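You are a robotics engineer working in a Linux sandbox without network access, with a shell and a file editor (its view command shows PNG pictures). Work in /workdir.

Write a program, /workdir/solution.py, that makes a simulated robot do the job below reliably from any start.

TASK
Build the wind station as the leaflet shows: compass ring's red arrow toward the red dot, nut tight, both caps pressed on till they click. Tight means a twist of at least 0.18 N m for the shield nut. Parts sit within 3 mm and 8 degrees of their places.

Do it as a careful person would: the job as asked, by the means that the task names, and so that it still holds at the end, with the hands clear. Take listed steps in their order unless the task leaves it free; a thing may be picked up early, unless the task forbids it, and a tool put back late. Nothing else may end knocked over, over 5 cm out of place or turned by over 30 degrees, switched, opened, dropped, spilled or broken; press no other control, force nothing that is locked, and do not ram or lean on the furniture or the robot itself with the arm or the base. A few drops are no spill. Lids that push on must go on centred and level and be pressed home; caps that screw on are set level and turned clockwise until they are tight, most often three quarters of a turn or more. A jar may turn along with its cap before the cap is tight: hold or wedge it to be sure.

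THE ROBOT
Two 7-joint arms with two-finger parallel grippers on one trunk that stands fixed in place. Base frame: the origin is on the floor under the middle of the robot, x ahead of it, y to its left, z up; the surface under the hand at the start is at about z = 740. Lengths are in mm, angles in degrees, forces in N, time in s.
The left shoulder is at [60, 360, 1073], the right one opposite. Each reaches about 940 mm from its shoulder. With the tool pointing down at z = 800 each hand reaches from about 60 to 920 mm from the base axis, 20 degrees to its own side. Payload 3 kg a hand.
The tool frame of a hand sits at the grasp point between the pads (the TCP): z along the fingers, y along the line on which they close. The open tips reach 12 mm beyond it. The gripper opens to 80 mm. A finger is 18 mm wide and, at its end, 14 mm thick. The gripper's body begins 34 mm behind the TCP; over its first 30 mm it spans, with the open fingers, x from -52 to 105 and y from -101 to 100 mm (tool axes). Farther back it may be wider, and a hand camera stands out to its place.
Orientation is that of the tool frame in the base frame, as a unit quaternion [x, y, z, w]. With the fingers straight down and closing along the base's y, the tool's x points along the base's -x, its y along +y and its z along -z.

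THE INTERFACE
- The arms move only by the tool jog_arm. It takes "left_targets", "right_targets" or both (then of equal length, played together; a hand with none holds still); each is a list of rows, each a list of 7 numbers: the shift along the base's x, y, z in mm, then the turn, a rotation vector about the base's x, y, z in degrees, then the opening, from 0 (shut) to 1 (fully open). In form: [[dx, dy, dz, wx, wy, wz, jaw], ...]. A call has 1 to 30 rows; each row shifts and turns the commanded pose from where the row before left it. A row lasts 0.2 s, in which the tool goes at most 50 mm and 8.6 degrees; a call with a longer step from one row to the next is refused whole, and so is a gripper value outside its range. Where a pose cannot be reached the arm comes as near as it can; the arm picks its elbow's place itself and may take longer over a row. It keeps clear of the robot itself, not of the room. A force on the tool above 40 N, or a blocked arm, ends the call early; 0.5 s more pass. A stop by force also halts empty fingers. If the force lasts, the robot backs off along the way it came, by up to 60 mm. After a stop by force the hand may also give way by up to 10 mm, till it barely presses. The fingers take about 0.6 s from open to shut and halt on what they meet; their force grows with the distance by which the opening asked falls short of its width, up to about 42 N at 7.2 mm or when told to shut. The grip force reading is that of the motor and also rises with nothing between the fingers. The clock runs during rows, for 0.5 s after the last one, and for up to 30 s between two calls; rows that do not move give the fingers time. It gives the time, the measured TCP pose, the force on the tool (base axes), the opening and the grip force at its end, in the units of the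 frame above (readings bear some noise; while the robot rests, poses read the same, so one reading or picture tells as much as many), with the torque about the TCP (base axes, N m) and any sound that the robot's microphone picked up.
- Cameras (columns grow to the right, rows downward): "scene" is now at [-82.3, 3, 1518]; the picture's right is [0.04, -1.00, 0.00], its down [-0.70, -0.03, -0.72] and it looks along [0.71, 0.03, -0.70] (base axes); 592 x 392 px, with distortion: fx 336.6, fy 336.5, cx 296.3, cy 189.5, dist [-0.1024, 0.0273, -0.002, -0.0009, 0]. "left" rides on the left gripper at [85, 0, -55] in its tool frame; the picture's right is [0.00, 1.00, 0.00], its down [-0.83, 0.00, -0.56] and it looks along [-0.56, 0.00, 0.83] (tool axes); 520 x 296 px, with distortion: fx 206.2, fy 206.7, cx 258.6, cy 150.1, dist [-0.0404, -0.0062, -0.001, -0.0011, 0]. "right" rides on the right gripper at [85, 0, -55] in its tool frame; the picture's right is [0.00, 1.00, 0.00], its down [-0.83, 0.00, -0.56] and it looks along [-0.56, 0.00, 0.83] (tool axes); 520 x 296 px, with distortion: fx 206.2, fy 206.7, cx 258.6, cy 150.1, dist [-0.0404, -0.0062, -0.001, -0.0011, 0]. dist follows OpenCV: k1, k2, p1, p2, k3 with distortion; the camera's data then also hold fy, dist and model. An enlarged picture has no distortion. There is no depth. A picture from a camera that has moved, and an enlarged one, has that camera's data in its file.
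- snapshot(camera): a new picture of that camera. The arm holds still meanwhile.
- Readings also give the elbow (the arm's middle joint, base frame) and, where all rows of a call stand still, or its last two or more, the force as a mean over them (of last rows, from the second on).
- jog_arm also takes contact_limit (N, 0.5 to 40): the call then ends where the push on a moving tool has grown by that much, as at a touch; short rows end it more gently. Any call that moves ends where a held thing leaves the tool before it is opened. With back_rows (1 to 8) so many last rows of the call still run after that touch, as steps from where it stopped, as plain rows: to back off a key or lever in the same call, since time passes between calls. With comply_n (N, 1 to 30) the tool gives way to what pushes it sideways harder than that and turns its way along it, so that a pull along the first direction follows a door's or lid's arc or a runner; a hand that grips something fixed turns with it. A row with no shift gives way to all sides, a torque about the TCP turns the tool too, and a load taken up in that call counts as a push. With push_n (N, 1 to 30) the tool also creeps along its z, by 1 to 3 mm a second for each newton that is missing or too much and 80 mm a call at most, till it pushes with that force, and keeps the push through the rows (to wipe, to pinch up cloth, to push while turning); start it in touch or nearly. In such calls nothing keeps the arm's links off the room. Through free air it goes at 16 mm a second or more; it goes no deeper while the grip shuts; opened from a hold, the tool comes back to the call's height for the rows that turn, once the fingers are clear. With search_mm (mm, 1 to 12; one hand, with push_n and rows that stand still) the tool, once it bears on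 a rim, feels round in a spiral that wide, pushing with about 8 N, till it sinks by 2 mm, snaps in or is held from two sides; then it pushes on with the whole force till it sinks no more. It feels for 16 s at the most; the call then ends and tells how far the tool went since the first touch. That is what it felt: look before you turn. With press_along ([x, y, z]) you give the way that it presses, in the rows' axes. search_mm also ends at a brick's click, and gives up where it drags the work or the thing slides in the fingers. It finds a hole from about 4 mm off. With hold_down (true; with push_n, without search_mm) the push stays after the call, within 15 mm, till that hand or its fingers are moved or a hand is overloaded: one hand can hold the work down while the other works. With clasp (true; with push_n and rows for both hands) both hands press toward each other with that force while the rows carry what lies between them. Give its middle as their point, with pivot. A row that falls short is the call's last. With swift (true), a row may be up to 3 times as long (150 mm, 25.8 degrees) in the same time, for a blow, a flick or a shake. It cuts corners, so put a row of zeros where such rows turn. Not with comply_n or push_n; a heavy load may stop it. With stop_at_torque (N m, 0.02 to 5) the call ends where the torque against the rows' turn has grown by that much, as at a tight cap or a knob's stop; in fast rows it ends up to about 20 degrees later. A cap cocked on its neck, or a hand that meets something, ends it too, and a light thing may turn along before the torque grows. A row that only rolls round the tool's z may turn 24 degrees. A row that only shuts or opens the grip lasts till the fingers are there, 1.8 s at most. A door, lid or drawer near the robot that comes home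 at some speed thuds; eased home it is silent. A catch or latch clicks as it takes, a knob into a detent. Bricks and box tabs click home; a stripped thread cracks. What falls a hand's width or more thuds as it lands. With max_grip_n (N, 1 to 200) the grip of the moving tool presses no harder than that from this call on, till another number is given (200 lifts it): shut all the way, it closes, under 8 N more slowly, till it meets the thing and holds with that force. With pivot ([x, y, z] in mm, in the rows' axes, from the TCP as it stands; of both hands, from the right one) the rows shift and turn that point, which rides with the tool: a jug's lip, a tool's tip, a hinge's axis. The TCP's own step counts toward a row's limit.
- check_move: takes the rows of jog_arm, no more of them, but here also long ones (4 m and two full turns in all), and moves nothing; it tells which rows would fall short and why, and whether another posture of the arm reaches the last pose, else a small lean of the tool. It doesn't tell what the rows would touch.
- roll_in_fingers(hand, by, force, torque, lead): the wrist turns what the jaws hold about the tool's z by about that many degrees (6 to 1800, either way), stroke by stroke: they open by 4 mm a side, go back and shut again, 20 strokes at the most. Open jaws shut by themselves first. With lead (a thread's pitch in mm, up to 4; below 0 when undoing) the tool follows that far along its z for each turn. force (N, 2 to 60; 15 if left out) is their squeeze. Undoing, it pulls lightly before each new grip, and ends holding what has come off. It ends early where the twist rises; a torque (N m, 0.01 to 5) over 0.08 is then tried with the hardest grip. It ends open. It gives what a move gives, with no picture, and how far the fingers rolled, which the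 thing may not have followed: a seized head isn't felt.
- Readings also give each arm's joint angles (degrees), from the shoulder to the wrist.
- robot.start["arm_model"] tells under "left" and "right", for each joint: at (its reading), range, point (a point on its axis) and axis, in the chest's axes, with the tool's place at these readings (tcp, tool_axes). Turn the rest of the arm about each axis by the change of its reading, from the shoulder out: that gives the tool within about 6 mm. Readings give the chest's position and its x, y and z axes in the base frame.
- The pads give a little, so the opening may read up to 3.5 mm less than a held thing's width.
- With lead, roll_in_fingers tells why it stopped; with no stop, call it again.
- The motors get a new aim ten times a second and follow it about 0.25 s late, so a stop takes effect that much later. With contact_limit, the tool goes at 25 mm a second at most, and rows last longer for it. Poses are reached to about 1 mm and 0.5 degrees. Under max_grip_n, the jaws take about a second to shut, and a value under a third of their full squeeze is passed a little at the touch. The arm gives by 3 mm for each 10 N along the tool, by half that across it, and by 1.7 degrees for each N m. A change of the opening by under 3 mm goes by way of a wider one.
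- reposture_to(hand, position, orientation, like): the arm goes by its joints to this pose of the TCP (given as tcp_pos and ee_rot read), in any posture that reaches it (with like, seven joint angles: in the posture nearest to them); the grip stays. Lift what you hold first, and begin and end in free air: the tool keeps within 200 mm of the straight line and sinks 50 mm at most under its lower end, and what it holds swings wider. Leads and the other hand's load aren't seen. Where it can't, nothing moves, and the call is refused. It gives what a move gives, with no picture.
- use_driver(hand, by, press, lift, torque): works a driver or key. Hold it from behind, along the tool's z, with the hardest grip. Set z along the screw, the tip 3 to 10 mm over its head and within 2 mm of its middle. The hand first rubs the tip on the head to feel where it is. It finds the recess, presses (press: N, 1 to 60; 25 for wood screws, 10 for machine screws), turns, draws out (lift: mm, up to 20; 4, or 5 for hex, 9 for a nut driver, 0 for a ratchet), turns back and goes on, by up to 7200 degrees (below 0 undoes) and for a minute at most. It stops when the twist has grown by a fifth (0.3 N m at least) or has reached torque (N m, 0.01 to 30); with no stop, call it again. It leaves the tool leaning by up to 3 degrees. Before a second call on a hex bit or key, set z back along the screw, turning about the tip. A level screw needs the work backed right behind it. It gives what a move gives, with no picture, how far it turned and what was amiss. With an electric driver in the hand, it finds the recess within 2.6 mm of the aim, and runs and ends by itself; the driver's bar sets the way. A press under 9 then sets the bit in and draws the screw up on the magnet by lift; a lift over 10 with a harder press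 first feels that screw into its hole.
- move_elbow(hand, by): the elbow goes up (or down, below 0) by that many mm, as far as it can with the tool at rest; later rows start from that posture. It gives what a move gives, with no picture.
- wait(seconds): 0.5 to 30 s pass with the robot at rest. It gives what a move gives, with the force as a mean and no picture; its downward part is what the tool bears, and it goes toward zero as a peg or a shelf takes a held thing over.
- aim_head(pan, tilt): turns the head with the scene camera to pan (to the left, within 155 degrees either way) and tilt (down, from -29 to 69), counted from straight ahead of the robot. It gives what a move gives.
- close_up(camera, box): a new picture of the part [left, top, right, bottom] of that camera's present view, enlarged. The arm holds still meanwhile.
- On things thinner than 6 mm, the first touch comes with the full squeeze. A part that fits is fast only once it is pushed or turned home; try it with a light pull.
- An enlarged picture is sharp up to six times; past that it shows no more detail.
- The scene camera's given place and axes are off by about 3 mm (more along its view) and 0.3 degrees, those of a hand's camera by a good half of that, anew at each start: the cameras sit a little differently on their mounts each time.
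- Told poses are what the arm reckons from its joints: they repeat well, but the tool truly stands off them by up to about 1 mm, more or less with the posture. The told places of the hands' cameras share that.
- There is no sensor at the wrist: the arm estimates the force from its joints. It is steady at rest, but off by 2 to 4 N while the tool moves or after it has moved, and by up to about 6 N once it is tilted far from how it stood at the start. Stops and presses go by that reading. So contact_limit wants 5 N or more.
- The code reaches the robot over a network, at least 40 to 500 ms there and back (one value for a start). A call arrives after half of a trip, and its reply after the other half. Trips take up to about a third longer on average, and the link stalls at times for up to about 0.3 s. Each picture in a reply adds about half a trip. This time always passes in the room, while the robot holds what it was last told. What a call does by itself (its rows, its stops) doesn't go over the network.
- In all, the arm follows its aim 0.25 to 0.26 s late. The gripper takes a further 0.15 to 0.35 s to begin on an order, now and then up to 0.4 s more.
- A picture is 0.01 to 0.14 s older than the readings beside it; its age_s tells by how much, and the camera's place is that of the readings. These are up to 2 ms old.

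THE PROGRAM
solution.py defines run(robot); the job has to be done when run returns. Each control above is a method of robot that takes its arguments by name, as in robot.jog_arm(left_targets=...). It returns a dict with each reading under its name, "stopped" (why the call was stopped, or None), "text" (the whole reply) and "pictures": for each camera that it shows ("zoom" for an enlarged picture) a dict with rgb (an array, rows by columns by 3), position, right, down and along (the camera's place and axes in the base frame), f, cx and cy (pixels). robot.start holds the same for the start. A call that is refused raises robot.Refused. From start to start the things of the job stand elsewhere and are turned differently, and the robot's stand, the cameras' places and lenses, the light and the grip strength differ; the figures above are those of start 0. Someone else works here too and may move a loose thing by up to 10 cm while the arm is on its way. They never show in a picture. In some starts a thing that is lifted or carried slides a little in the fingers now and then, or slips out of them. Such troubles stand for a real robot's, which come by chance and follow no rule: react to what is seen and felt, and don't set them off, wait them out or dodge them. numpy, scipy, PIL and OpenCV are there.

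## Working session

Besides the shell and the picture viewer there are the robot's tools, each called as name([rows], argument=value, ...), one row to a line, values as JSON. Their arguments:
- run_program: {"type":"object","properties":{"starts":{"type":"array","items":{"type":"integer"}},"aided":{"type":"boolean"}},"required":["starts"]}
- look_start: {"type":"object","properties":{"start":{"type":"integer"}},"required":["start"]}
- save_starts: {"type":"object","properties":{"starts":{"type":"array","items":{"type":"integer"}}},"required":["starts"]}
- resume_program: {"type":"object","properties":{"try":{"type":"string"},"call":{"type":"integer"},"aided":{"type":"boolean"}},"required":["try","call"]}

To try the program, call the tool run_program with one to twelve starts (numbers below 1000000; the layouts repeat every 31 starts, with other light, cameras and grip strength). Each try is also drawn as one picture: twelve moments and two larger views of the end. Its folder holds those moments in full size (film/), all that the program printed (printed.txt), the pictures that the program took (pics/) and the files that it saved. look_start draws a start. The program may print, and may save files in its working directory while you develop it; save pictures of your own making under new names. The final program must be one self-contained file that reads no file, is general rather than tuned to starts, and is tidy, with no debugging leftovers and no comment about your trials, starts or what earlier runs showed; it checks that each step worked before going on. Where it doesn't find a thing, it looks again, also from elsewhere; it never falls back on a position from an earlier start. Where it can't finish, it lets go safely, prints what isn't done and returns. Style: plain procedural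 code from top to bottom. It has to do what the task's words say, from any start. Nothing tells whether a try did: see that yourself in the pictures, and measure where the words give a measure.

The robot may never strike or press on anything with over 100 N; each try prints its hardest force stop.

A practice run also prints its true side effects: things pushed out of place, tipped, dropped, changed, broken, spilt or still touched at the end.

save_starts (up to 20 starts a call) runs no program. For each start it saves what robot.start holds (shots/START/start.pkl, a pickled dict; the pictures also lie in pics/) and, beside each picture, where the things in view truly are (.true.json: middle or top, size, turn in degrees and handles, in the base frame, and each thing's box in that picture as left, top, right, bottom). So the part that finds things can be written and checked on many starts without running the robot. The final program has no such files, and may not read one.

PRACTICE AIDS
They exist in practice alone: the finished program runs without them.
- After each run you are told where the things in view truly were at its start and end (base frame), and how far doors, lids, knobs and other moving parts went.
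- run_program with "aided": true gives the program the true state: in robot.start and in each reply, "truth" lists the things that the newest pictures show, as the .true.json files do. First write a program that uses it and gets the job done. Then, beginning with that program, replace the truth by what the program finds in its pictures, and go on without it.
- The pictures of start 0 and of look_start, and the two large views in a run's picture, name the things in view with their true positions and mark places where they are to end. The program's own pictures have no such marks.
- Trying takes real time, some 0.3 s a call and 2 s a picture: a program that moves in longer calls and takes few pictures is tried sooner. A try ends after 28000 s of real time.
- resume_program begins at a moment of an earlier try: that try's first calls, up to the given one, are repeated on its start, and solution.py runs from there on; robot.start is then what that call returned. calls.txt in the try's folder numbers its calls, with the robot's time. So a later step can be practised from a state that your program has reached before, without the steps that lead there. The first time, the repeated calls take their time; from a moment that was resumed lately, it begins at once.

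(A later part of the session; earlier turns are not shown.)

View /tmp/m.png

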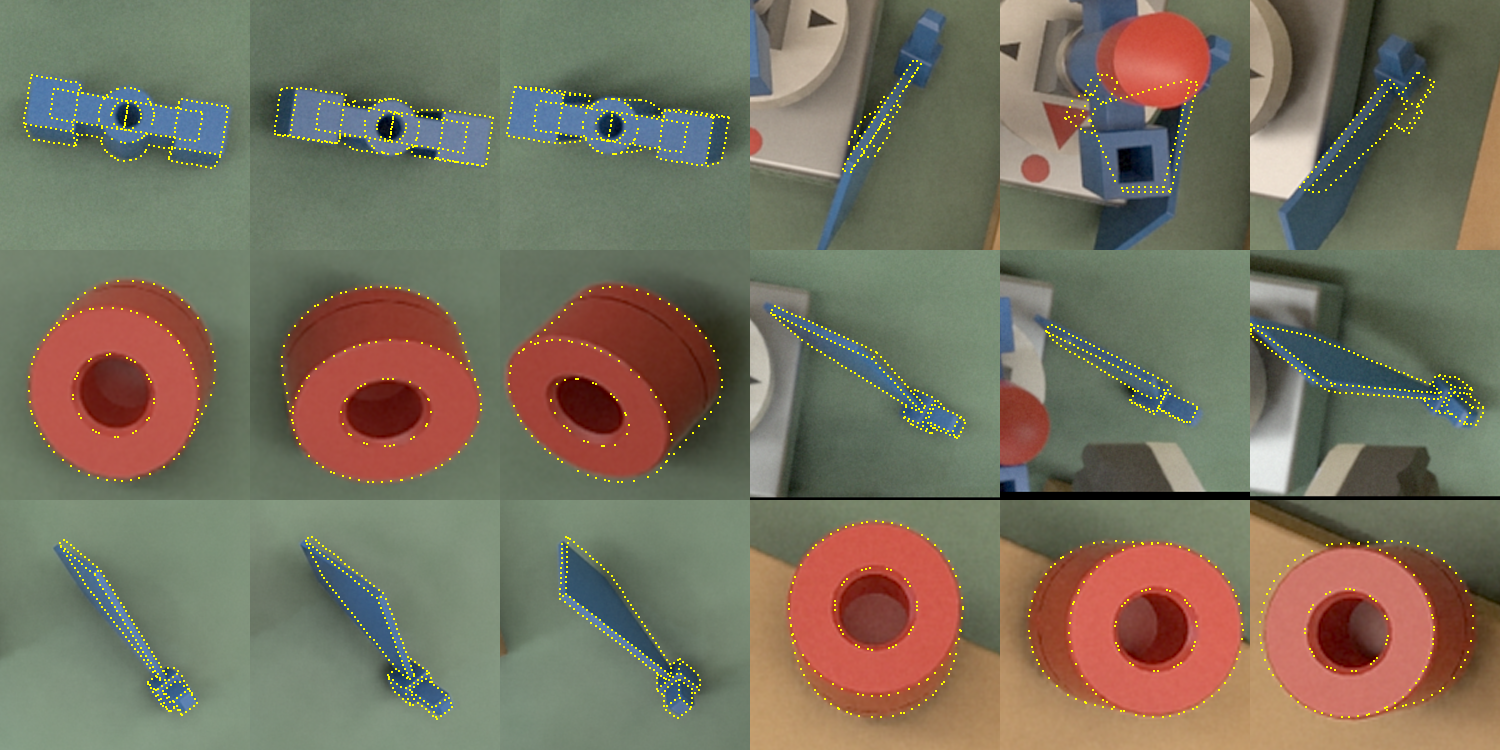

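```bash
cd /workdir; wc -l src/*; cat src/h_stray.py
```

```text
  177 src/a_geom.py
  105 src/b_models.py
  178 src/c_fit.py
  205 src/d_robot.py
  170 src/e_survey.py
  335 src/f_handle.py
  202 src/g_build.py
  359 src/h_stray.py
  144 src/i_run.py
  208 src/y_debug.py
 2083 total
# ---------------------------------------------------------------- finding a part that has fallen

# The colours that a kind may show, besides its own, on sides that are turned up only when it has fallen.
SHADES = {"bearing": ("steel",), "shield nut": ("dark",), "rotor hub": ("dark",), "vane hub": ("navy",),
          "pointer": ("navy",), "tail": ("navy",)}
LOOKOUTS = [("right", 860, -170), ("left", 860, 130), ("right", 660, -300), ("left", 660, 300)]


def shades_mask(view, kind):
    return colour_mask(view, LOOKS[kind][0] + SHADES.get(kind, ()))


def look_down(job, hand, place, spot, margin):
    """A close-up of the spot, from as near to over the place as the arm gets without folding up or stretching."""
    shoulder = job["shoulder"][hand][:2]
    line = place[:2] - shoulder
    for reach in np.arange(max(length(line), 570), 0, -8):
        pose = leaning([*shoulder + reach * line / length(line), TABLE + 170], outward(job, hand, spot), 34)
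        if spare_reach(job, hand, pose) > 15:
            break
    travel(job, hand, pose, FULL_GAP)
    view = close_up(job, hand, [spot], margin)
    return tinted(view, balanced(view))


def odd_spots(job, view, kind):
    """Where the view shows a patch of the kind's colour and size that no known thing accounts for; likeliest first."""
    supports = of_kind(job["things"], *HOLDER.values()) + [job["beam"]]
    posts = shape(MODELS["beam"]["solids"][1:]), job["beam"]["pose"]
    own = colour_mask(view, LOOKS[kind][0]) > widened(covered(view, obstacles(job, *supports) + [posts]), 4)
    shaded = shades_mask(view, kind) > widened(covered(view, obstacles(job)), 5)
    odd = np.float32(np.maximum(own, 0.5 * shaded) * (1 - widened(covered(view, view["screens"]), 8)))
    ground = np.mgrid[TABLE_FRONT - 20:1030:2, -650:650:2, TABLE + 14:TABLE + 15][..., 0].transpose(1, 2, 0)
    plan, radius = cv2.remap(odd, np.float32(project(view, ground)), None, cv2.INTER_LINEAR), MODELS[kind]["radius"]
    bumps, spots = cv2.GaussianBlur(plan, (0, 0), radius / 4) - cv2.GaussianBlur(plan, (0, 0), radius / 1.5), []
    while len(spots) < 3 and bumps.max() > 0.07:
        spots.append(ground.reshape(-1, 3)[bumps.argmax()])
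        bumps[length(ground - spots[-1]) < radius + 20] = 0
    return spots


def rough_poses(model, period, view, maps, facing, slack):
    """For each side that the model may turn to the camera, the poses near facing that match the view best."""
    offsets, poses = lattice(1.5 * slack, *28 * facing[:3, :2].T), []
    spins = [facing @ turn(z=angle) @ inverse(facing) for angle in range(0, 360, 8)]
    for polar in range(0, 181, 15):
        for azimuth in np.arange(0, max(period, 1), 20 / max(np.sin(np.radians(polar)), 0.05)):
            pose = facing @ turn(y=polar) @ turn(z=azimuth) @ shift(*-model["middle"])
            edges = visible_edges(model, pose, view, 3 * slack * pixels_per_mm(view, facing[:3, 3]))
            scores = np.array([edge_scores(view, maps, carried(spin, edges), offsets) for spin in spins])
            poses += [shift(*offsets[scores[k].argmax()]) @ spins[k] @ pose for k in scores.max(1).argsort()[-3:]]
    return poses


def locate(job, kind, views, spot):
    """Fits a part that may lie any way up to several views of a spot. Gives its pose, or None."""
    model, twins = MODELS[kind], as_bodies(of_kind(job["things"], kind))
    facing = shift(*spot) @ toward(spot - views[0]["pose"][:3, 3])
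    slack, scale = 0.5 + model["radius"] / 45, pixels_per_mm(views[0], spot)
    maps = [edge_maps(view, slack * scale,
                      widened(np.uint8(shades_mask(view, kind) > widened(covered(view, twins), 10)), 6))
            for view in views]
    poses = rough_poses(model, LOOKS[kind][1], views[0], maps[0], facing, slack)
    offsets, ranked = lattice(1.5 * slack, *(facing[:3, :3] * [slack, slack, 30]).T), []
    for pose in poses:
        scores = sum(edge_scores(view, layers, visible_edges(model, pose, view, 2 * slack * scale), offsets)
                     for view, layers in zip(views, maps))
        ranked.append((scores.max(), shift(*offsets[scores.argmax()]) @ pose))
    views, fits = [dict(view, screens=view["screens"] + screens_near(job, spot)) for view in views], [(0.35, None)]
    for _, pose in sorted(ranked, key=lambda entry: -entry[0])[:16]:
        for reach in (2 * slack, 1.0):
            pose, support = refine(model, pose, views, (5, 5, 5, 15, 15, 15), reach)
        if clearance([(model, pose)], as_bodies(station(job)) + twins + [TABLE_TOP]) > -3.5:
            evidence = (support - 0.4) * np.sqrt(len(visible_edges(model, pose, views[0])[0]))
            fits.append((evidence, raised(pose, max(TABLE - lowest([(model, pose)]), 0))))
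    return max(fits, key=lambda fit: fit[0])[1]


def examine(job, kind, spot):
    """Looks at a spot from three sides. Adds the part to the known things, and tells whether it lies there."""
    hand = "left" if spot[1] > 0 else "right"
    places = carried(shift(*spot) @ turn(z=outward(job, hand, spot)), [[-110, 0, 0], [-30, 110, 0], [-30, -110, 0]])
    pose = locate(job, kind, [look_down(job, hand, place, spot, MODELS[kind]["radius"] + 28) for place in places], spot)
    if pose is not None:
        job["things"].append({"kind": kind, "pose": pose, "doubted": True})
    return pose is not None


def find_stray(job, kind, overview):
    """Examines the odd spots of the overview, then those that the hands' cameras find, till a part turns up."""
    for hand, x, y in [(None, 0, 0)] + LOOKOUTS:
        view = look_down(job, hand, [x - 40, y], np.array([x, y, TABLE]), 300) if hand else overview
        if any(examine(job, kind, spot) for spot in odd_spots(job, view, kind)):
            return


# ---------------------------------------------------------------- taking it up and turning it over

MEETING = (680.0, 0.0, TABLE + 260)
NARROW = 9.0


def across(radius, z, frame=np.eye(4)):
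    points = carried(frame, circle(radius, z, 24))
    return list(zip(points[:12], points[12:]))


def hub_pinches(arms):
    pairs = [(SOCKET_X, -8.35, 9), (SOCKET_X, 8.35, 9)], [(SOCKET_X, 0, 0), (SOCKET_X, 0, SOCKET_Z)]
    return ([carried(turn(z=angle), pair) for pair in pairs for angle in range(0, 360, 360 // arms)]
            + [((0, 0, 0), (0, 0, 23.9))] + across(9.35, 19.5))


# For each kind: pairs of opposite points by which it can be held in any position, in order of choice.
PLUG = [((-4, 0, -12), (4, 0, -12)), ((0, 0, -PEG), (0, 0, 11)), ((0, -6.4, 5.5), (0, 6.4, 5.5)),
        ((0, -4, -12), (0, 4, -12))]
PINCHES = {
    "shield plate": across(9.5, 17) + across(31, 1.5), "shield roof": across(9.5, 17) + across(36, 1.5),
    "shield nut": across(14.7, 10) + [((0, 0, 0), (0, 0, 16))], "compass ring": across(29, 3),
    "bearing": across(11, 2) + [((0, 0, 0), (0, 0, 7))], "cap": across(10.5, 3) + [((0, 0, 0), (0, 0, 15.7))],
    "rotor hub": hub_pinches(3), "vane hub": hub_pinches(2),
    "scoop": PLUG + across(20.85, 3, CUP_AXIS),
    "pointer": PLUG + across(5.8, 29, NOSE_AXIS) + [((-6.4, 0, 5.5), (48.5, 0, 5.5))],
    "tail": PLUG + [((55, -1.5, 18), (55, 1.5, 18)), ((54, 0, 0.4), (54, 0, 44.4)), ((-6.4, 0, 8), (62.6, 0, 5))],
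}


def all_holds(job, hand, part, seat):
    """The ways to hold a part. Each names the hands in which it suits: to mount an arm, or to stand up another part."""
    kind = part["kind"]
    if kind in HUB:
        ways = [dict(plan, suits=[hand]) for plan in grip_plans(job, hand, part, seat) if plan["at seat"] > 7]
    else:
        ways = [{"grip": grip_pose(point, angle, lean), "width": width, "suits": list(SIDE)}
                for point, width, _, turns in GRIPS[kind] for lean in (15, 30, 0) for angle in turns]
    ways = [dict(way, pinch=PINCH, rank=0) for way in ways]
    body = [(MODELS[kind], np.eye(4))]
    for rank, pair in enumerate(np.array(PINCHES[kind])):
        for (first, second), angle in itertools.product((pair, pair[::-1]), ANY):
            grip = shift(*pair.mean(0)) @ toward(second - first) @ turn(x=90) @ turn(y=angle) @ shift(z=-6)
            width = length(second - first)
            if clearance(hand_bodies(grip, width + 3) + hand_bodies(grip @ shift(z=-18), width + 8), body, 1) > 0:
                ways.append({"grip": grip, "width": width, "suits": [], "pinch": np.array([0, 0, 6.0]),
                             "rank": rank / len(PINCHES[kind])})
    return ways


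def ways_to_lift(job, part, ways):
    """The tool poses within reach that pinch a lying part, also a little askew, as (cost, hand, way, pose)."""
    options = []
    for way in ways:
        exact = part["pose"] @ way["grip"] @ shift(*way["pinch"])
        roll = np.degrees(np.arctan2(exact[2, 1], -exact[2, 2]))
        if tilt_of(exact) < 120 or abs(roll) > 40:
            continue
        for level, swivel, lift in itertools.product({0, round(roll / 2), round(roll)}, (0, 12, -12), (0, 1.5, 3, -3)):
            pose = nudged(exact @ turn(x=level), [0, 0, lift, 0, 0, swivel]) @ shift(*-way["pinch"])
            touches = carried(inverse(pose) @ exact, [[0, way["width"] / 2, 0], [0, -way["width"] / 2, 0]])
            askew = np.hypot(level, swivel)
            if askew > 22 or touches[:, 2].max() > 9.5:
                continue
            cost = askew / 8 + max(touches[:, 2].max() - 8, 0) + 2 * way["rank"] + (180 - tilt_of(pose)) / 45
            cost += 10 * sum(length(step_between(pose, spent) / [1, 1, 1, 3, 3, 3]) < 12 for spent in job["spent"])
            options += [(cost + 4 * (hand not in way["suits"]), hand, way, pose) for hand in SIDE
                        if min(ease(job, hand, pose), ease(job, hand, pose @ shift(z=-45))) > 4]
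    return sorted(options, key=lambda option: option[0])


def swept(pose, gap):
    """The room that a hand needs to come up to the pose along its fingers."""
    return [body for back in (0, 20, 45) for body in hand_bodies(pose @ shift(z=-back), gap)]


def meeting(job, grips):
    """A pose of the part at which both hands reach their grips on it; or None."""
    between, middle = (grips["right"] - grips["left"])[:3, 2], (grips["right"] + grips["left"])[:3, 3] / 2
    poses = [shift(*MEETING) @ turn(y=angle) @ turn(x=-90) @ inverse(toward(between)) @ shift(*-middle)
             for angle in ANY]
    comfort = [min(min(120 - abs(attitude(job, hand, pose @ grip)[2] - 190), spare_reach(job, hand, pose @ grip),
                       40 + 150 * (pose @ grip)[:3, 2] @ [0.5, 0, -0.87]) for hand, grip in grips.items())
               for pose in poses]
    return poses[np.argmax(comfort)] if max(comfort) > 0 else None


def plan_pass(job, hand, grip, width, ways):
    """A way that suits the other hand, with its fingers across those of this one, and the part's pose for that."""
    giving, best = hand_bodies(grip, width) + swept(grip, width + NARROW), (1.0, None, None)
    for way in ways:
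        relative = inverse(grip) @ way["grip"]
        if OTHER[hand] in way["suits"] and relative[2, 2] < 0.1 and abs(relative[1, 1]) < 0.3 and best[0] < 5:
            taking = hand_bodies(way["grip"], way["width"]) + swept(way["grip"], opening_for(way["width"]))
            room, pose = clearance(taking, giving, 5), meeting(job, {hand: grip, OTHER[hand]: way["grip"]})
            if room > best[0] and pose is not None:
                best = room, way, pose
    return best[1:]


def choose_lift(job, part, ways, bodies):
    """The cheapest way to lift the part that keeps the hand off the table and the bodies: (hand, way, pose) or None."""
    least, best, passes = np.inf, None, {}
    for cost, hand, way, pose in ways_to_lift(job, part, ways):
        moving = swept(pose, way["width"] + NARROW)
        room = clearance(moving, bodies, min(2 * (lowest(moving) - TABLE - 1.2), 4)) if cost < least else 0
        if room > 0.5:
            if hand not in way["suits"] and (hand, id(way)) not in passes:
                passes[hand, id(way)] = plan_pass(job, hand, way["grip"], way["width"], ways)[0]
            cost += 4 - room + 7 * (passes.get((hand, id(way)), way) is None)
            if cost < least:
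                least, best = cost, (hand, way, pose)
    return best


def sight_load(job, hand, play_of_turn):
    """Finds the load, which may have turned by that much in the fingers, with this hand's camera. Gives its pose."""
    load = job["load"]
    model, holder = MODELS[load["kind"]], tool_pose(job, load["hand"])
    view = close_up(job, hand, carried(holder @ load["held"], model["corners"]), 10)
    view["screens"] += hand_bodies(holder, job["now"][load["hand"] + "_width"]) * (hand != load["hand"])
    poses = [inverse(view["tool"]) @ holder @ turn(*angles) @ load["held"]
             for angles in lattice(6, *play_of_turn * np.eye(3))]
    pose, support = search(model, poses, in_tool_frame(view), 8, (3, 3, 3, 6, 6, 6), tries=12)
    if support < 0.33 or not holds(job, load):
        raise Mishap(f"the {load['kind']} does not sit in the fingers as it should")
    return view["tool"] @ pose


def hand_over(job, way, pose):
    """Holds the load out at the pose, and takes it in that way with the other hand."""
    load = job["load"]
    giver, taker = load["hand"], OTHER[load["hand"]]
    move(job, giver, at_level(job["aim"][giver], MEETING[2]))
    travel(job, giver, pose @ inverse(load["held"]))
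    near = pose @ way["grip"] @ shift(z=-65)
    move(job, taker, shift(y=90 * SIDE[taker]) @ near, near, gap=FULL_GAP)
    pose = sight_load(job, taker, 6)
    move(job, taker, pose @ way["grip"] @ shift(z=-45))
    grasp(job, taker, dict(load, pose=pose), pose @ way["grip"], way["width"], opening_for(way["width"]))
    back = job["aim"][giver] @ shift(z=-65)
    move(job, giver, back, shift(y=90 * SIDE[giver]) @ back, gap=load["width"] + NARROW, stride=15)
    travel(job, taker, leaning([620, 300 * SIDE[taker], MEETING[2]], 40 * SIDE[taker], 15))
    job["load"]["held"] = inverse(tool_pose(job, taker)) @ sight_load(job, taker, 12)


def make_room(job, hand, rack, part, ways):
    """Slides a rack out of the room that a hand needs at a fallen part."""
    lift = choose_lift(job, part, ways, obstacles(job, rack, *in_rack(job, rack)))
    if lift:
        needed, group = swept(lift[2], opening_for(lift[1]["width"])), [rack] + in_rack(job, rack)
        slide_rack(job, hand, rack, lambda change: clearance(as_bodies(group, change), needed) > 8)


def take_stray(job, hand, part, seat):
    """Lifts a part that lies anyhow, and passes it on if that helps. Tells whether it is then held as it suits."""
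    ways = all_holds(job, hand, part, seat)
    lift = choose_lift(job, part, ways, obstacles(job))
    for rack in of_kind(job["things"], "scoop rack", "vane rack"):
        if not lift and clearance(as_bodies([rack]), as_bodies([part]), 80) < 80:
            make_room(job, "left" if rack["kind"] == "scoop rack" else "right", rack, part, ways)
            lift = choose_lift(job, part, ways, obstacles(job))
    if not lift:
        raise Mishap(f"the {part['kind']} lies where no hand can grip it")
    hand, way, goal = lift
    travel(job, hand, goal @ shift(z=-45), way["width"] + NARROW)
    goal = at_level(follow(job, hand, [part], 4, (2, 2, 0.3, 0.3, 0.3, 0.3)) @ goal, goal[2, 3])
    job["spent"].append(goal)
    grasp(job, hand, part, goal, way["width"], way["width"] + NARROW)
    move(job, hand, raised(job["aim"][hand], 10), raised(goal, 10) @ shift(z=-45), stride=6, contact_limit=12)
    held = job["load"]["held"] = inverse(tool_pose(job, hand)) @ sight_load(job, hand, 24)
    if hand not in way["suits"]:
        way, pose = plan_pass(job, hand, inverse(held), way["width"], ways)
        if way:
            hand_over(job, way, pose)
    return bool(way)


# ---------------------------------------------------------------- looking at everything

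def find_base(job, view):
    """Finds the beam in the head camera's view; if it is new or has moved, measures it with a hand's camera."""
    old, pose, support = job["beam"] and job["beam"]["pose"], None, 0
    if job["beam"]:
        pose, support = search(MODELS["beam"], [old @ turn(z=angle) for angle in (0, -2, 2, -4, 4)],
                               dict(view, screens=as_bodies(job["mounted"])), 15, (4, 4, 0, 0, 0, 1))
        if support > 0.35 and length(step_between(old, pose) * [1, 1, 0, 0, 0, 2.4]) < 4:
            return
    if support <= 0.35:
        pose, support = find_beam(view)
    if support < 0.25:
        raise Mishap("the base is not in sight")
    if job["beam"]:
        displace(job["mounted"], pose @ inverse(old))
    job["beam"] = {"kind": "beam", "pose": pose}
    view["pose"] = measure_beam(job) @ view["pose"]
    job["fix"]["scene"] = inverse(job["mount"]["scene"]) @ view["pose"]


def find_hub(job, hub):
    """Finds how a hub is turned, however far it has swung."""
    hand, axis, group = "left" if hub["kind"] == "rotor hub" else "right", hub["pose"][:3, 3], on_hub(job, hub)
    view = look_down(job, hand, axis - [70, 0, 0], axis + [0, 0, 20], 90)
    pose, _ = search(assembly(as_bodies(group)), [hub["pose"] @ turn(z=angle) for angle in range(0, 360, 2)], view, 4,
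                     (2, 2, 0, 0, 0, 5), tries=8)
    displace(group, pose @ inverse(hub["pose"]))
    follow(job, hand, group, 3, (1, 1, 0, 0, 0, 5), range(-6, 7, 3))


def find_offered(job):
    """Looks whether the part that was last brought to a seat has stayed there, or is stuck on the way down to it."""
    offer = job["offered"]
    kind, period, seat = offer["kind"], LOOKS[offer["kind"]][1], offer["pose"]
    if kind in HUB:
        seat = of_kind(job["mounted"], HUB[kind])[0]["pose"] @ seat
    else:
        seat = job["beam"]["pose"] @ seat
    spot = raised(seat, offer["entry"] / 2)[:3, 3]
    views = [look_down(job, offer["hand"], spot + place, spot, 2 * MODELS[kind]["radius"])
             for place in ([-90, 0, 0], [-60, 80 * SIDE[offer["hand"]], 0])]
    views = [dict(view, screens=view["screens"] + screens_near(job, spot)) for view in views]
    turns = range(-9, 10, 3) if kind in HUB else range(0, max(period, 1), 5)
    poses = [raised(seat, height) @ turn(z=angle) for height in np.arange(-1, offer["entry"] + 4, 3) for angle in turns]
    spread = 2, 2, 4, 3, 3, 5 * (period > 0)
    pose, support = refine(MODELS[kind], search(MODELS[kind], poses, views[0], 2, spread, tries=8)[0], views, spread)
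    if support > 0.45 and kind != "cap" and sits_on(kind, pose, seat):
        take_as_mounted(job, {"kind": kind, "pose": shift(*seat[:3, 3]) @ turn(z=yaw_of(pose))})
    elif support > 0.45:
        return [{"kind": kind, "pose": pose, "doubted": True}]
    return []


def trusted(job, part):
    """Whether a sighting from afar will do: not where a grip has failed, nor at a new place for a part that was lost."""
    for old in of_kind(job["things"], part["kind"]):
        if length((old["pose"] - part["pose"])[:3, 3]) < 9:
            return not old["doubted"]
    return part["kind"] != job["lifted"]


def missing(things):
    return [kind for kind in KIT for _ in range(KIT[kind] - len(of_kind(things, kind)))]


def survey(job):
    """Parks the arms, and finds the station and all that is not mounted yet."""
    for hand in SIDE:
        park(job, hand)
    view = joined([close_up(job, "scene", [[x, y, TABLE]], 140) for x in (670, 920) for y in (350, -30, -410)])
    find_base(job, view)
    for hub in of_kind(job["mounted"], *HUB.values()):
        find_hub(job, hub)
    stuck = find_offered(job) if job["offered"] else []
    known = as_bodies(station(job) + stuck)
    holders = take_stock(view, ["scoop rack", "tray"], known)
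    holders += take_stock(view, ["vane rack"], known + as_bodies(holders))
    for holder in holders:
        holder["pose"] = holder["pose"] @ turn(z=180 * (abs(yaw_of(holder["pose"])) > 90))
    parts = take_stock(view, missing(job["mounted"] + stuck), known)
    job["things"] = [part for part in parts if trusted(job, part)] + stuck + holders
    for kind in missing(job["mounted"] + job["things"]):
        find_stray(job, kind, view)
```

```bash
cd /workdir; cat src/i_run.py; cat src/d_robot.py
```

```text
# ---------------------------------------------------------------- the leaflet

# For each kind: the height of its seat over the table, and by how much it is higher when it meets its pin or socket.
SEATS = {"shield plate": (25, 86), "shield roof": (79, 32), "shield nut": (NUT_START, 7), "compass ring": (38, 28),
         "bearing": (66, 42), "rotor hub": (73, 35), "vane hub": (73, 35), "cap": (98, 10)}
PLATE_PITCH = 18.0


def fetch(job, hand, kind, seat):
    """Gets a part of the kind into the fingers; one that has strayed comes first. Gives the seat, turned to suit."""
    for _ in range(4):
        parts = of_kind(job["things"], kind)
        parts.sort(key=lambda part: length(part["pose"][:3, 3] - job["shoulder"][hand]))
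        parts = [part for part in parts if part["doubted"]][:1] or (parts[-1:] if kind in HUB else parts)
        if not parts:
            raise Mishap(f"no {kind} is in sight")
        if tilt_of(parts[0]["pose"]) < 7:
            for rack in of_kind(job["things"], HOLDER.get(kind)):
                if not without(parts, *in_rack(job, rack)) and choose_grip(job, [hand], parts, seat)["merit"] < 3:
                    fetch_rack(job, hand, rack, parts[0], seat)
            if choose_grip(job, [hand, OTHER[hand]], parts, seat)["merit"] > 1:
                return pick(job, hand, parts, seat)
        if take_stray(job, hand, parts[0], seat) and kind in HUB:
            return best_seat(job, seat)
        if not examine(job, kind, lay_down(job, SIDE[hand])):
            break
    raise Mishap(f"the {kind} does not lie as it was set down")


def seat_load(job, seat, entry, hub):
    """Brings the load home to its seat, lining it up anew if it jams. Gives the seat as it was last seen."""
    kind, hand = job["load"]["kind"], job["load"]["hand"]
    top, short = 70 if kind == "compass ring" else entry, 3 * (kind == "cap")
    for _ in range(3):
        seat = line_up(job, seat, top, hub)
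        job["offered"] = {"kind": kind, "hand": hand, "entry": entry,
                          "pose": inverse((hub or job["beam"])["pose"]) @ seat}
        seat = hover(job, seat, top)
        job["heard"] = []
        if lower(job, raised(seat, short), entry - short) and (kind != "cap" or clicks_home(job, hand)):
            return seat
        move(job, hand, at_level(job["aim"][hand], (seat @ inverse(job["load"]["held"]))[2, 3] + top + 13), stride=6)
    raise Mishap(f"the {kind} does not go down to its seat")


def mount(job, hand, kind, number=1):
    """Puts the part of that kind and number in its place: on the middle rod, or on the post on the hand's side."""
    if len(of_kind(job["mounted"], kind)) == number:
        return
    post, hub = 0 if kind.startswith("shield") else -POST_X * SIDE[hand], None
    if kind in HUB:
        hub, = of_kind(job["mounted"], HUB[kind])
        seat, entry = free_socket(job, hand, hub), PEG
    else:
        below = PLATE_PITCH * (number - 1) * (kind == "shield plate")
        seat = job["beam"]["pose"] @ shift(post, 0, SEATS[kind][0] + below) @ turn(z=-90)
        entry = SEATS[kind][1] - below
    seat = fetch(job, hand, kind, seat)
    hand = job["load"]["hand"]
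    part = {"kind": kind, "pose": seat_load(job, seat, entry, hub)}
    release(job)
    if not (kind == "cap" and job["heard"] or is_seated(job, hand, part)):
        raise Mishap(f"the {kind} does not sit in its place")
    take_as_mounted(job, part)
    if hub or kind in HUB.values():
        follow(job, hand, on_hub(job, hub or part), 3, (1, 1, 0, 0, 0, 5), range(-30, 31, 5))


STEPS = [
    ("setting up the left camera", calibrate, "left"),
    ("setting up the right camera", calibrate, "right"),
    ("finding the parts", survey),
    ("the first plate", mount, "right", "shield plate", 1),
    ("the second plate", mount, "right", "shield plate", 2),
    ("the third plate", mount, "right", "shield plate", 3),
    ("the roof", mount, "right", "shield roof"),
    ("setting on the nut", mount, "right", "shield nut"),
    ("tightening the nut", tighten, "right"),
    ("the compass ring", mount, "right", "compass ring"),
    ("the vane's bearing", mount, "right", "bearing", 1),
    ("the rotor's bearing", mount, "left", "bearing", 2),
    ("the rotor hub", mount, "left", "rotor hub"),
    ("the vane hub", mount, "right", "vane hub"),
    ("the vane's cap", mount, "right", "cap", 1),
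    ("the rotor's cap", mount, "left", "cap", 2),
    ("the first scoop", mount, "left", "scoop", 1),
    ("the second scoop", mount, "left", "scoop", 2),
    ("the third scoop", mount, "left", "scoop", 3),
    ("the tail", mount, "right", "tail"),
    ("the pointer", mount, "right", "pointer"),
]
TIDYING = [
    ("putting the scoops' rack back", return_rack, "left", "scoop rack"),
    ("putting the vane's rack back", return_rack, "right", "vane rack"),
    ("turning the rotor as the leaflet shows", align_hub, "left", "scoop", 0, 120),
    ("turning the vane as the leaflet shows", align_hub, "right", "pointer", 180, 360),
]


# ---------------------------------------------------------------- the whole job

TRIES = 7


def let_go(job):
    """Draws back the empty hands, sets down what is still held, and parks the arms."""
    if job["load"] and not holds(job, job["load"]):
        job["load"] = None
    for hand in SIDE:
        aim = job["aim"][hand] = tool_pose(job, hand)
        if job["load"] and job["load"]["hand"] == hand:
            feel(job, hand, at_level(aim, TABLE + 150), stride=8)
        else:
            back = aim @ shift(z=-70 * (tilt_of(aim) < 150 and aim[2, 3] > HIGH))
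            gap = opening_for(job["now"][hand + "_width"])
            feel(job, hand, at_level(back, HIGH), gap=gap, stride=15, max_grip_n=200)
    if job["load"]:
        lay_down(job, SIDE[job["load"]["hand"]])
    for hand in SIDE:
        park(job, hand)


def attempt(job, name, action, *arguments):
    """Does a step; after a mishap it lets go, looks at everything anew and tries again. Tells whether it got done."""
    for tries in range(TRIES):
        try:
            if tries and action is not let_go:
                let_go(job)
                if job["beam"]:
                    survey(job)
            action(job, *arguments)
            return True
        except (Mishap, job["robot"].Refused) as trouble:
            print(f"Trouble with {name}: {trouble}")
    return False


def run(robot):
    job = connect(robot)
    left_over = list(STEPS)
    while left_over and attempt(job, *left_over[0]):
        del left_over[0]
    left_over += [step for step in TIDYING + [("clearing the hands", let_go)] if not attempt(job, *step)]
    print("Not done: " + ", ".join(step[0] for step in left_over) if left_over else "The wind station is built.")
# ---------------------------------------------------------------- moving

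SIDE = {"left": 1, "right": -1}
OTHER = {"left": "right", "right": "left"}
FULL_GAP = 80.0
CAMERA_AT = (85.0, 0.0, -55.0)
HIGH = TABLE + 190
ELBOW_UP = [0, 10, 0, 125, 0, 50, -120]


def connect(robot):
    """The record that all steps share: readings, commanded poses, camera data and the known things."""
    job = {"robot": robot, "now": dict(robot.start), "beam": None, "mounted": [], "things": [], "load": None,
           "lifted": None, "offered": None, "spent": [], "heard": [], "homes": {}, "aim": {}, "gap": {},
           "shoulder": {}, "stretch": {}, "lens": {}, "mount": {}, "bias": {}, "fix": {}}
    for camera, picture in robot.start["pictures"].items():
        job["lens"][camera] = {"f": picture["f"], "centre": np.array([picture["cx"], picture["cy"]]),
                               "size": np.array(picture["rgb"].shape[1::-1]), "k": picture.get("dist", (0, 0))[:2]}
        job["fix"][camera] = np.eye(4)
        job["mount"][camera] = camera_pose(picture)
    for hand in SIDE:
        joints = np.array(robot.start["arm_model"][hand]["point"]) + robot.start["chest position"]
        job["shoulder"][hand] = joints[0]
        job["stretch"][hand] = length(joints[3] - joints[0]) + length(joints[4] - joints[3])
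        job["aim"][hand] = tool_pose(job, hand)
        job["gap"][hand] = FULL_GAP
        job["bias"][hand] = shift(*carried(tool_pose(job, hand), CAMERA_AT) - job["mount"][hand][:3, 3])
        job["mount"][hand] = inverse(tool_pose(job, hand)) @ job["bias"][hand] @ job["mount"][hand]
    return job


def call(job, control, **arguments):
    reply = getattr(job["robot"], control)(**arguments)
    job["now"].update(reply)
    job["heard"] += [reply["heard"]] if reply.get("heard") else []
    return reply


def tool_pose(job, hand):
    pose = shift(*job["now"][hand + "_tcp_pos"])
    pose[:3, :3] = Rotation.from_quat(job["now"][hand + "_ee_rot"]).as_matrix()
    return pose


def leaning(point, azimuth, lean):
    """The tool at the point, its fingers tipped from straight down toward the azimuth, its camera on top."""
    return shift(*point) @ turn(z=azimuth) @ turn(y=-lean) @ turn(x=180)


def outward(job, hand, point):
    return bearing_of(point - job["shoulder"][hand])


def spare_reach(job, hand, pose):
    """By how much the arm could stretch farther than the tool pose needs."""
    shoulder = carried(inverse(pose), job["shoulder"][hand])
    return job["stretch"][hand] - np.hypot(length(shoulder[:2]) - 88, shoulder[2] + 207)


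def attitude(job, hand, pose):
    """How the tool is tipped from straight down (about x and y) and how far the wrist is swung from outward."""
    axis = np.array([pose[1, 2], -pose[0, 2]])
    tip = axis * (180 - tilt_of(pose)) / max(length(axis), 1e-9)
    swing = (yaw_of(turn(*-tip) @ pose) - outward(job, hand, pose[:3, 3])) * SIDE[hand]
    return np.r_[tip, 135 + wrapped(swing - 135)]


def ease(job, hand, pose):
    """The smaller of the arm's spare reach and the wrist's spare swing at the tool pose."""
    swing = attitude(job, hand, pose)[2]
    return min(spare_reach(job, hand, pose) - 5, swing + 20, 290 - swing)


def way_to(job, hand, start, goal, stride):
    """The poses, one for each row, on the straight way from start to goal."""
    first, last = attitude(job, hand, start), attitude(job, hand, goal)
    line = goal[:3, 3] - start[:3, 3]
    count = int(length(line) / stride) + 1
    while True:
        poses = [start]
        for share in np.arange(1, count + 1) / count:
            point, (tip_x, tip_y, swing) = start[:3, 3] + share * line, first + share * (last - first)
            azimuth = outward(job, hand, point) + swing * SIDE[hand]
            poses.append(shift(*point) @ turn(tip_x, tip_y) @ turn(z=azimuth) @ turn(x=180))
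        sharpest = max(length(step_between(before, after)[3:]) for before, after in zip(poses, poses[1:]))
        if sharpest < 8.3:
            return poses[1:]
        count = int(count * sharpest / 8.3) + 1


def play(job, hand, poses, gaps=None, **options):
    """Runs through the poses, one a row. Gives the last reply; where the tool ends elsewhere, that is the new aim."""
    rows = []
    for pose, gap in zip(poses, gaps or [job["gap"][hand]] * len(poses)):
        step = step_between(job["aim"][hand], pose)
        count = int(max(length(step[:3]) / 49, length(step[3:]) / 8.5)) + 1
        step = (step / count).round(1)
        job["aim"][hand], job["gap"][hand] = nudged(job["aim"][hand], count * step), gap
        rows += [step.tolist() + [float(np.clip(gap / FULL_GAP, 0, 1))]] * count
    for begin in range(0, len(rows), 30):
        reply = call(job, "jog_arm", **{hand + "_targets": rows[begin:begin + 30]}, **options)
        if reply["stopped"]:
            break
    error = step_between(job["aim"][hand], tool_pose(job, hand))
    if reply["stopped"] or length(error[:3]) > 2 or length(error[3:]) > 1:
        job["aim"][hand] = tool_pose(job, hand)
    return reply


def way_through(job, hand, goals, stride):
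    """The poses from the present aim through the goals, with a rest at each corner."""
    poses = [job["aim"][hand]]
    for goal in goals:
        if length(step_between(poses[-1], goal)) > 0.15:
            poses += way_to(job, hand, poses[-1], goal, stride) + [goal]
    return poses


def feel(job, hand, *goals, stride=40.0, gap=None, **options):
    """Sets the fingers' gap, then moves through the goals. Gives the reason if it was stopped on the way."""
    poses = way_through(job, hand, goals, stride)
    if gap in (None, job["gap"][hand]):
        poses, gap = poses[1:], job["gap"][hand]
    return play(job, hand, poses, [gap] * len(poses), **options)["stopped"] if poses else None


def move(job, hand, *goals, **options):
    stopped = feel(job, hand, *goals, **options)
    if stopped:
        raise Mishap(f"a move of the {hand} hand was {stopped}")


def set_gap(job, hand, gap, **options):
    play(job, hand, [job["aim"][hand]], [gap], **options)


def press(job, hand, force, **options):
    play(job, hand, [job["aim"][hand]] * 5, push_n=force, press_along=[0, 0, -1], **options)
    job["aim"][hand] = tool_pose(job, hand)


def settle(job, hand, goal, within):
    """Makes up for what the joints' friction keeps the tool from the goal."""
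    for _ in range(3):
        error = step_between(tool_pose(job, hand), goal)
        if length(error[:2]) < within and abs(error[2]) < 0.9:
            break
        move(job, hand, nudged(job["aim"][hand], error * [0.8, 0.8, 0.8, 0.5, 0.5, 0.5]))


def elbow_strayed(job, hand, by):
    return np.abs(np.subtract(job["now"][hand + "_joint angles"], ELBOW_UP))[[0, 2, 4]].max() > by


def park(job, hand):
    """Takes the hand out of the way, and brings its elbow back up if it has strayed."""
    rest = leaning([480, 500 * SIDE[hand], HIGH + 50], 70 * SIDE[hand], 0)
    if length(step_between(job["aim"][hand], rest)) > 5:
        move(job, hand, at_level(job["aim"][hand], HIGH), rest, stride=48)
        if elbow_strayed(job, hand, 45):
            call(job, "reposture_to", hand=hand, position=rest[:3, 3].tolist(), like=ELBOW_UP,
                 orientation=Rotation.from_matrix(rest[:3, :3]).as_quat().tolist())
            job["aim"][hand] = tool_pose(job, hand)


# ---------------------------------------------------------------- looking

def close_up(job, camera, points, margin):
    """A close-up that shows the points with a margin round them."""
    lens = job["lens"][camera]
    pose = job["mount"][camera] if camera == "scene" else tool_pose(job, camera) @ job["mount"][camera]
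    local = carried(inverse(pose @ job["fix"][camera]), points)
    depth = np.maximum(local[:, 2:], 30)
    flat = np.vstack([local[:, :2] - margin, local[:, :2] + margin]) / np.vstack([depth, depth])
    bend = np.minimum((flat ** 2).sum(1, keepdims=True), 2)
    pixels = lens["centre"] + lens["f"] * flat * (1 + lens["k"][0] * bend + lens["k"][1] * bend ** 2)
    low, high = np.clip(pixels.min(0), 0, lens["size"]), np.clip(pixels.max(0), 0, lens["size"])
    half = lens["size"] / 2 * np.clip(((high - low) / lens["size"]).max(), 1 / 6, 0.9)
    middle = np.clip((low + high) / 2, half, lens["size"] - half)
    box = np.r_[middle - half, middle + half].round(1).clip(0, np.tile(lens["size"], 2))
    picture = call(job, "close_up", camera=camera, box=box.tolist())["pictures"]["zoom"]
    if camera == "scene":
        return as_view(picture, camera_pose(picture) @ job["fix"][camera])
    tool = job["bias"][camera] @ camera_pose(picture) @ inverse(job["mount"][camera])
    fingers = finger_shape(job["now"][camera + "_width"]), tool
    return dict(as_view(picture, tool @ job["mount"][camera] @ job["fix"][camera], [fingers]), tool=tool)


def in_tool_frame(view):
    back = inverse(view["tool"])
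    return dict(view, pose=back @ view["pose"], screens=[(model, back @ pose) for model, pose in view["screens"]])


def calibrate(job, hand):
    """Finds how the hand's camera sits on its mount from its picture of the open fingers."""
    for x, y in ((640, 480), (720, 520), (700, 420)):
        move(job, hand, leaning([x, y * SIDE[hand], HIGH], 10 * SIDE[hand], 40), gap=FULL_GAP, stride=48)
        fingers = finger_shape(job["now"][hand + "_width"])
        view = in_tool_frame(close_up(job, hand, carried(tool_pose(job, hand), [[0, -55, 3], [0, 55, 3]]), 6))
        pose, support = search(fingers, [shift(x) for x in np.arange(-7.5, 8, 1.5)], dict(view, screens=[]), 7,
                               (4, 4, 4, 0.1, 0.02, 0.1), (1, 2), 6)
        if support > 0.5:
            job["fix"][hand] = inverse(job["mount"][hand]) @ inverse(pose) @ view["pose"]
            return
    raise Mishap(f"the {hand} camera does not show the fingers clearly")
```

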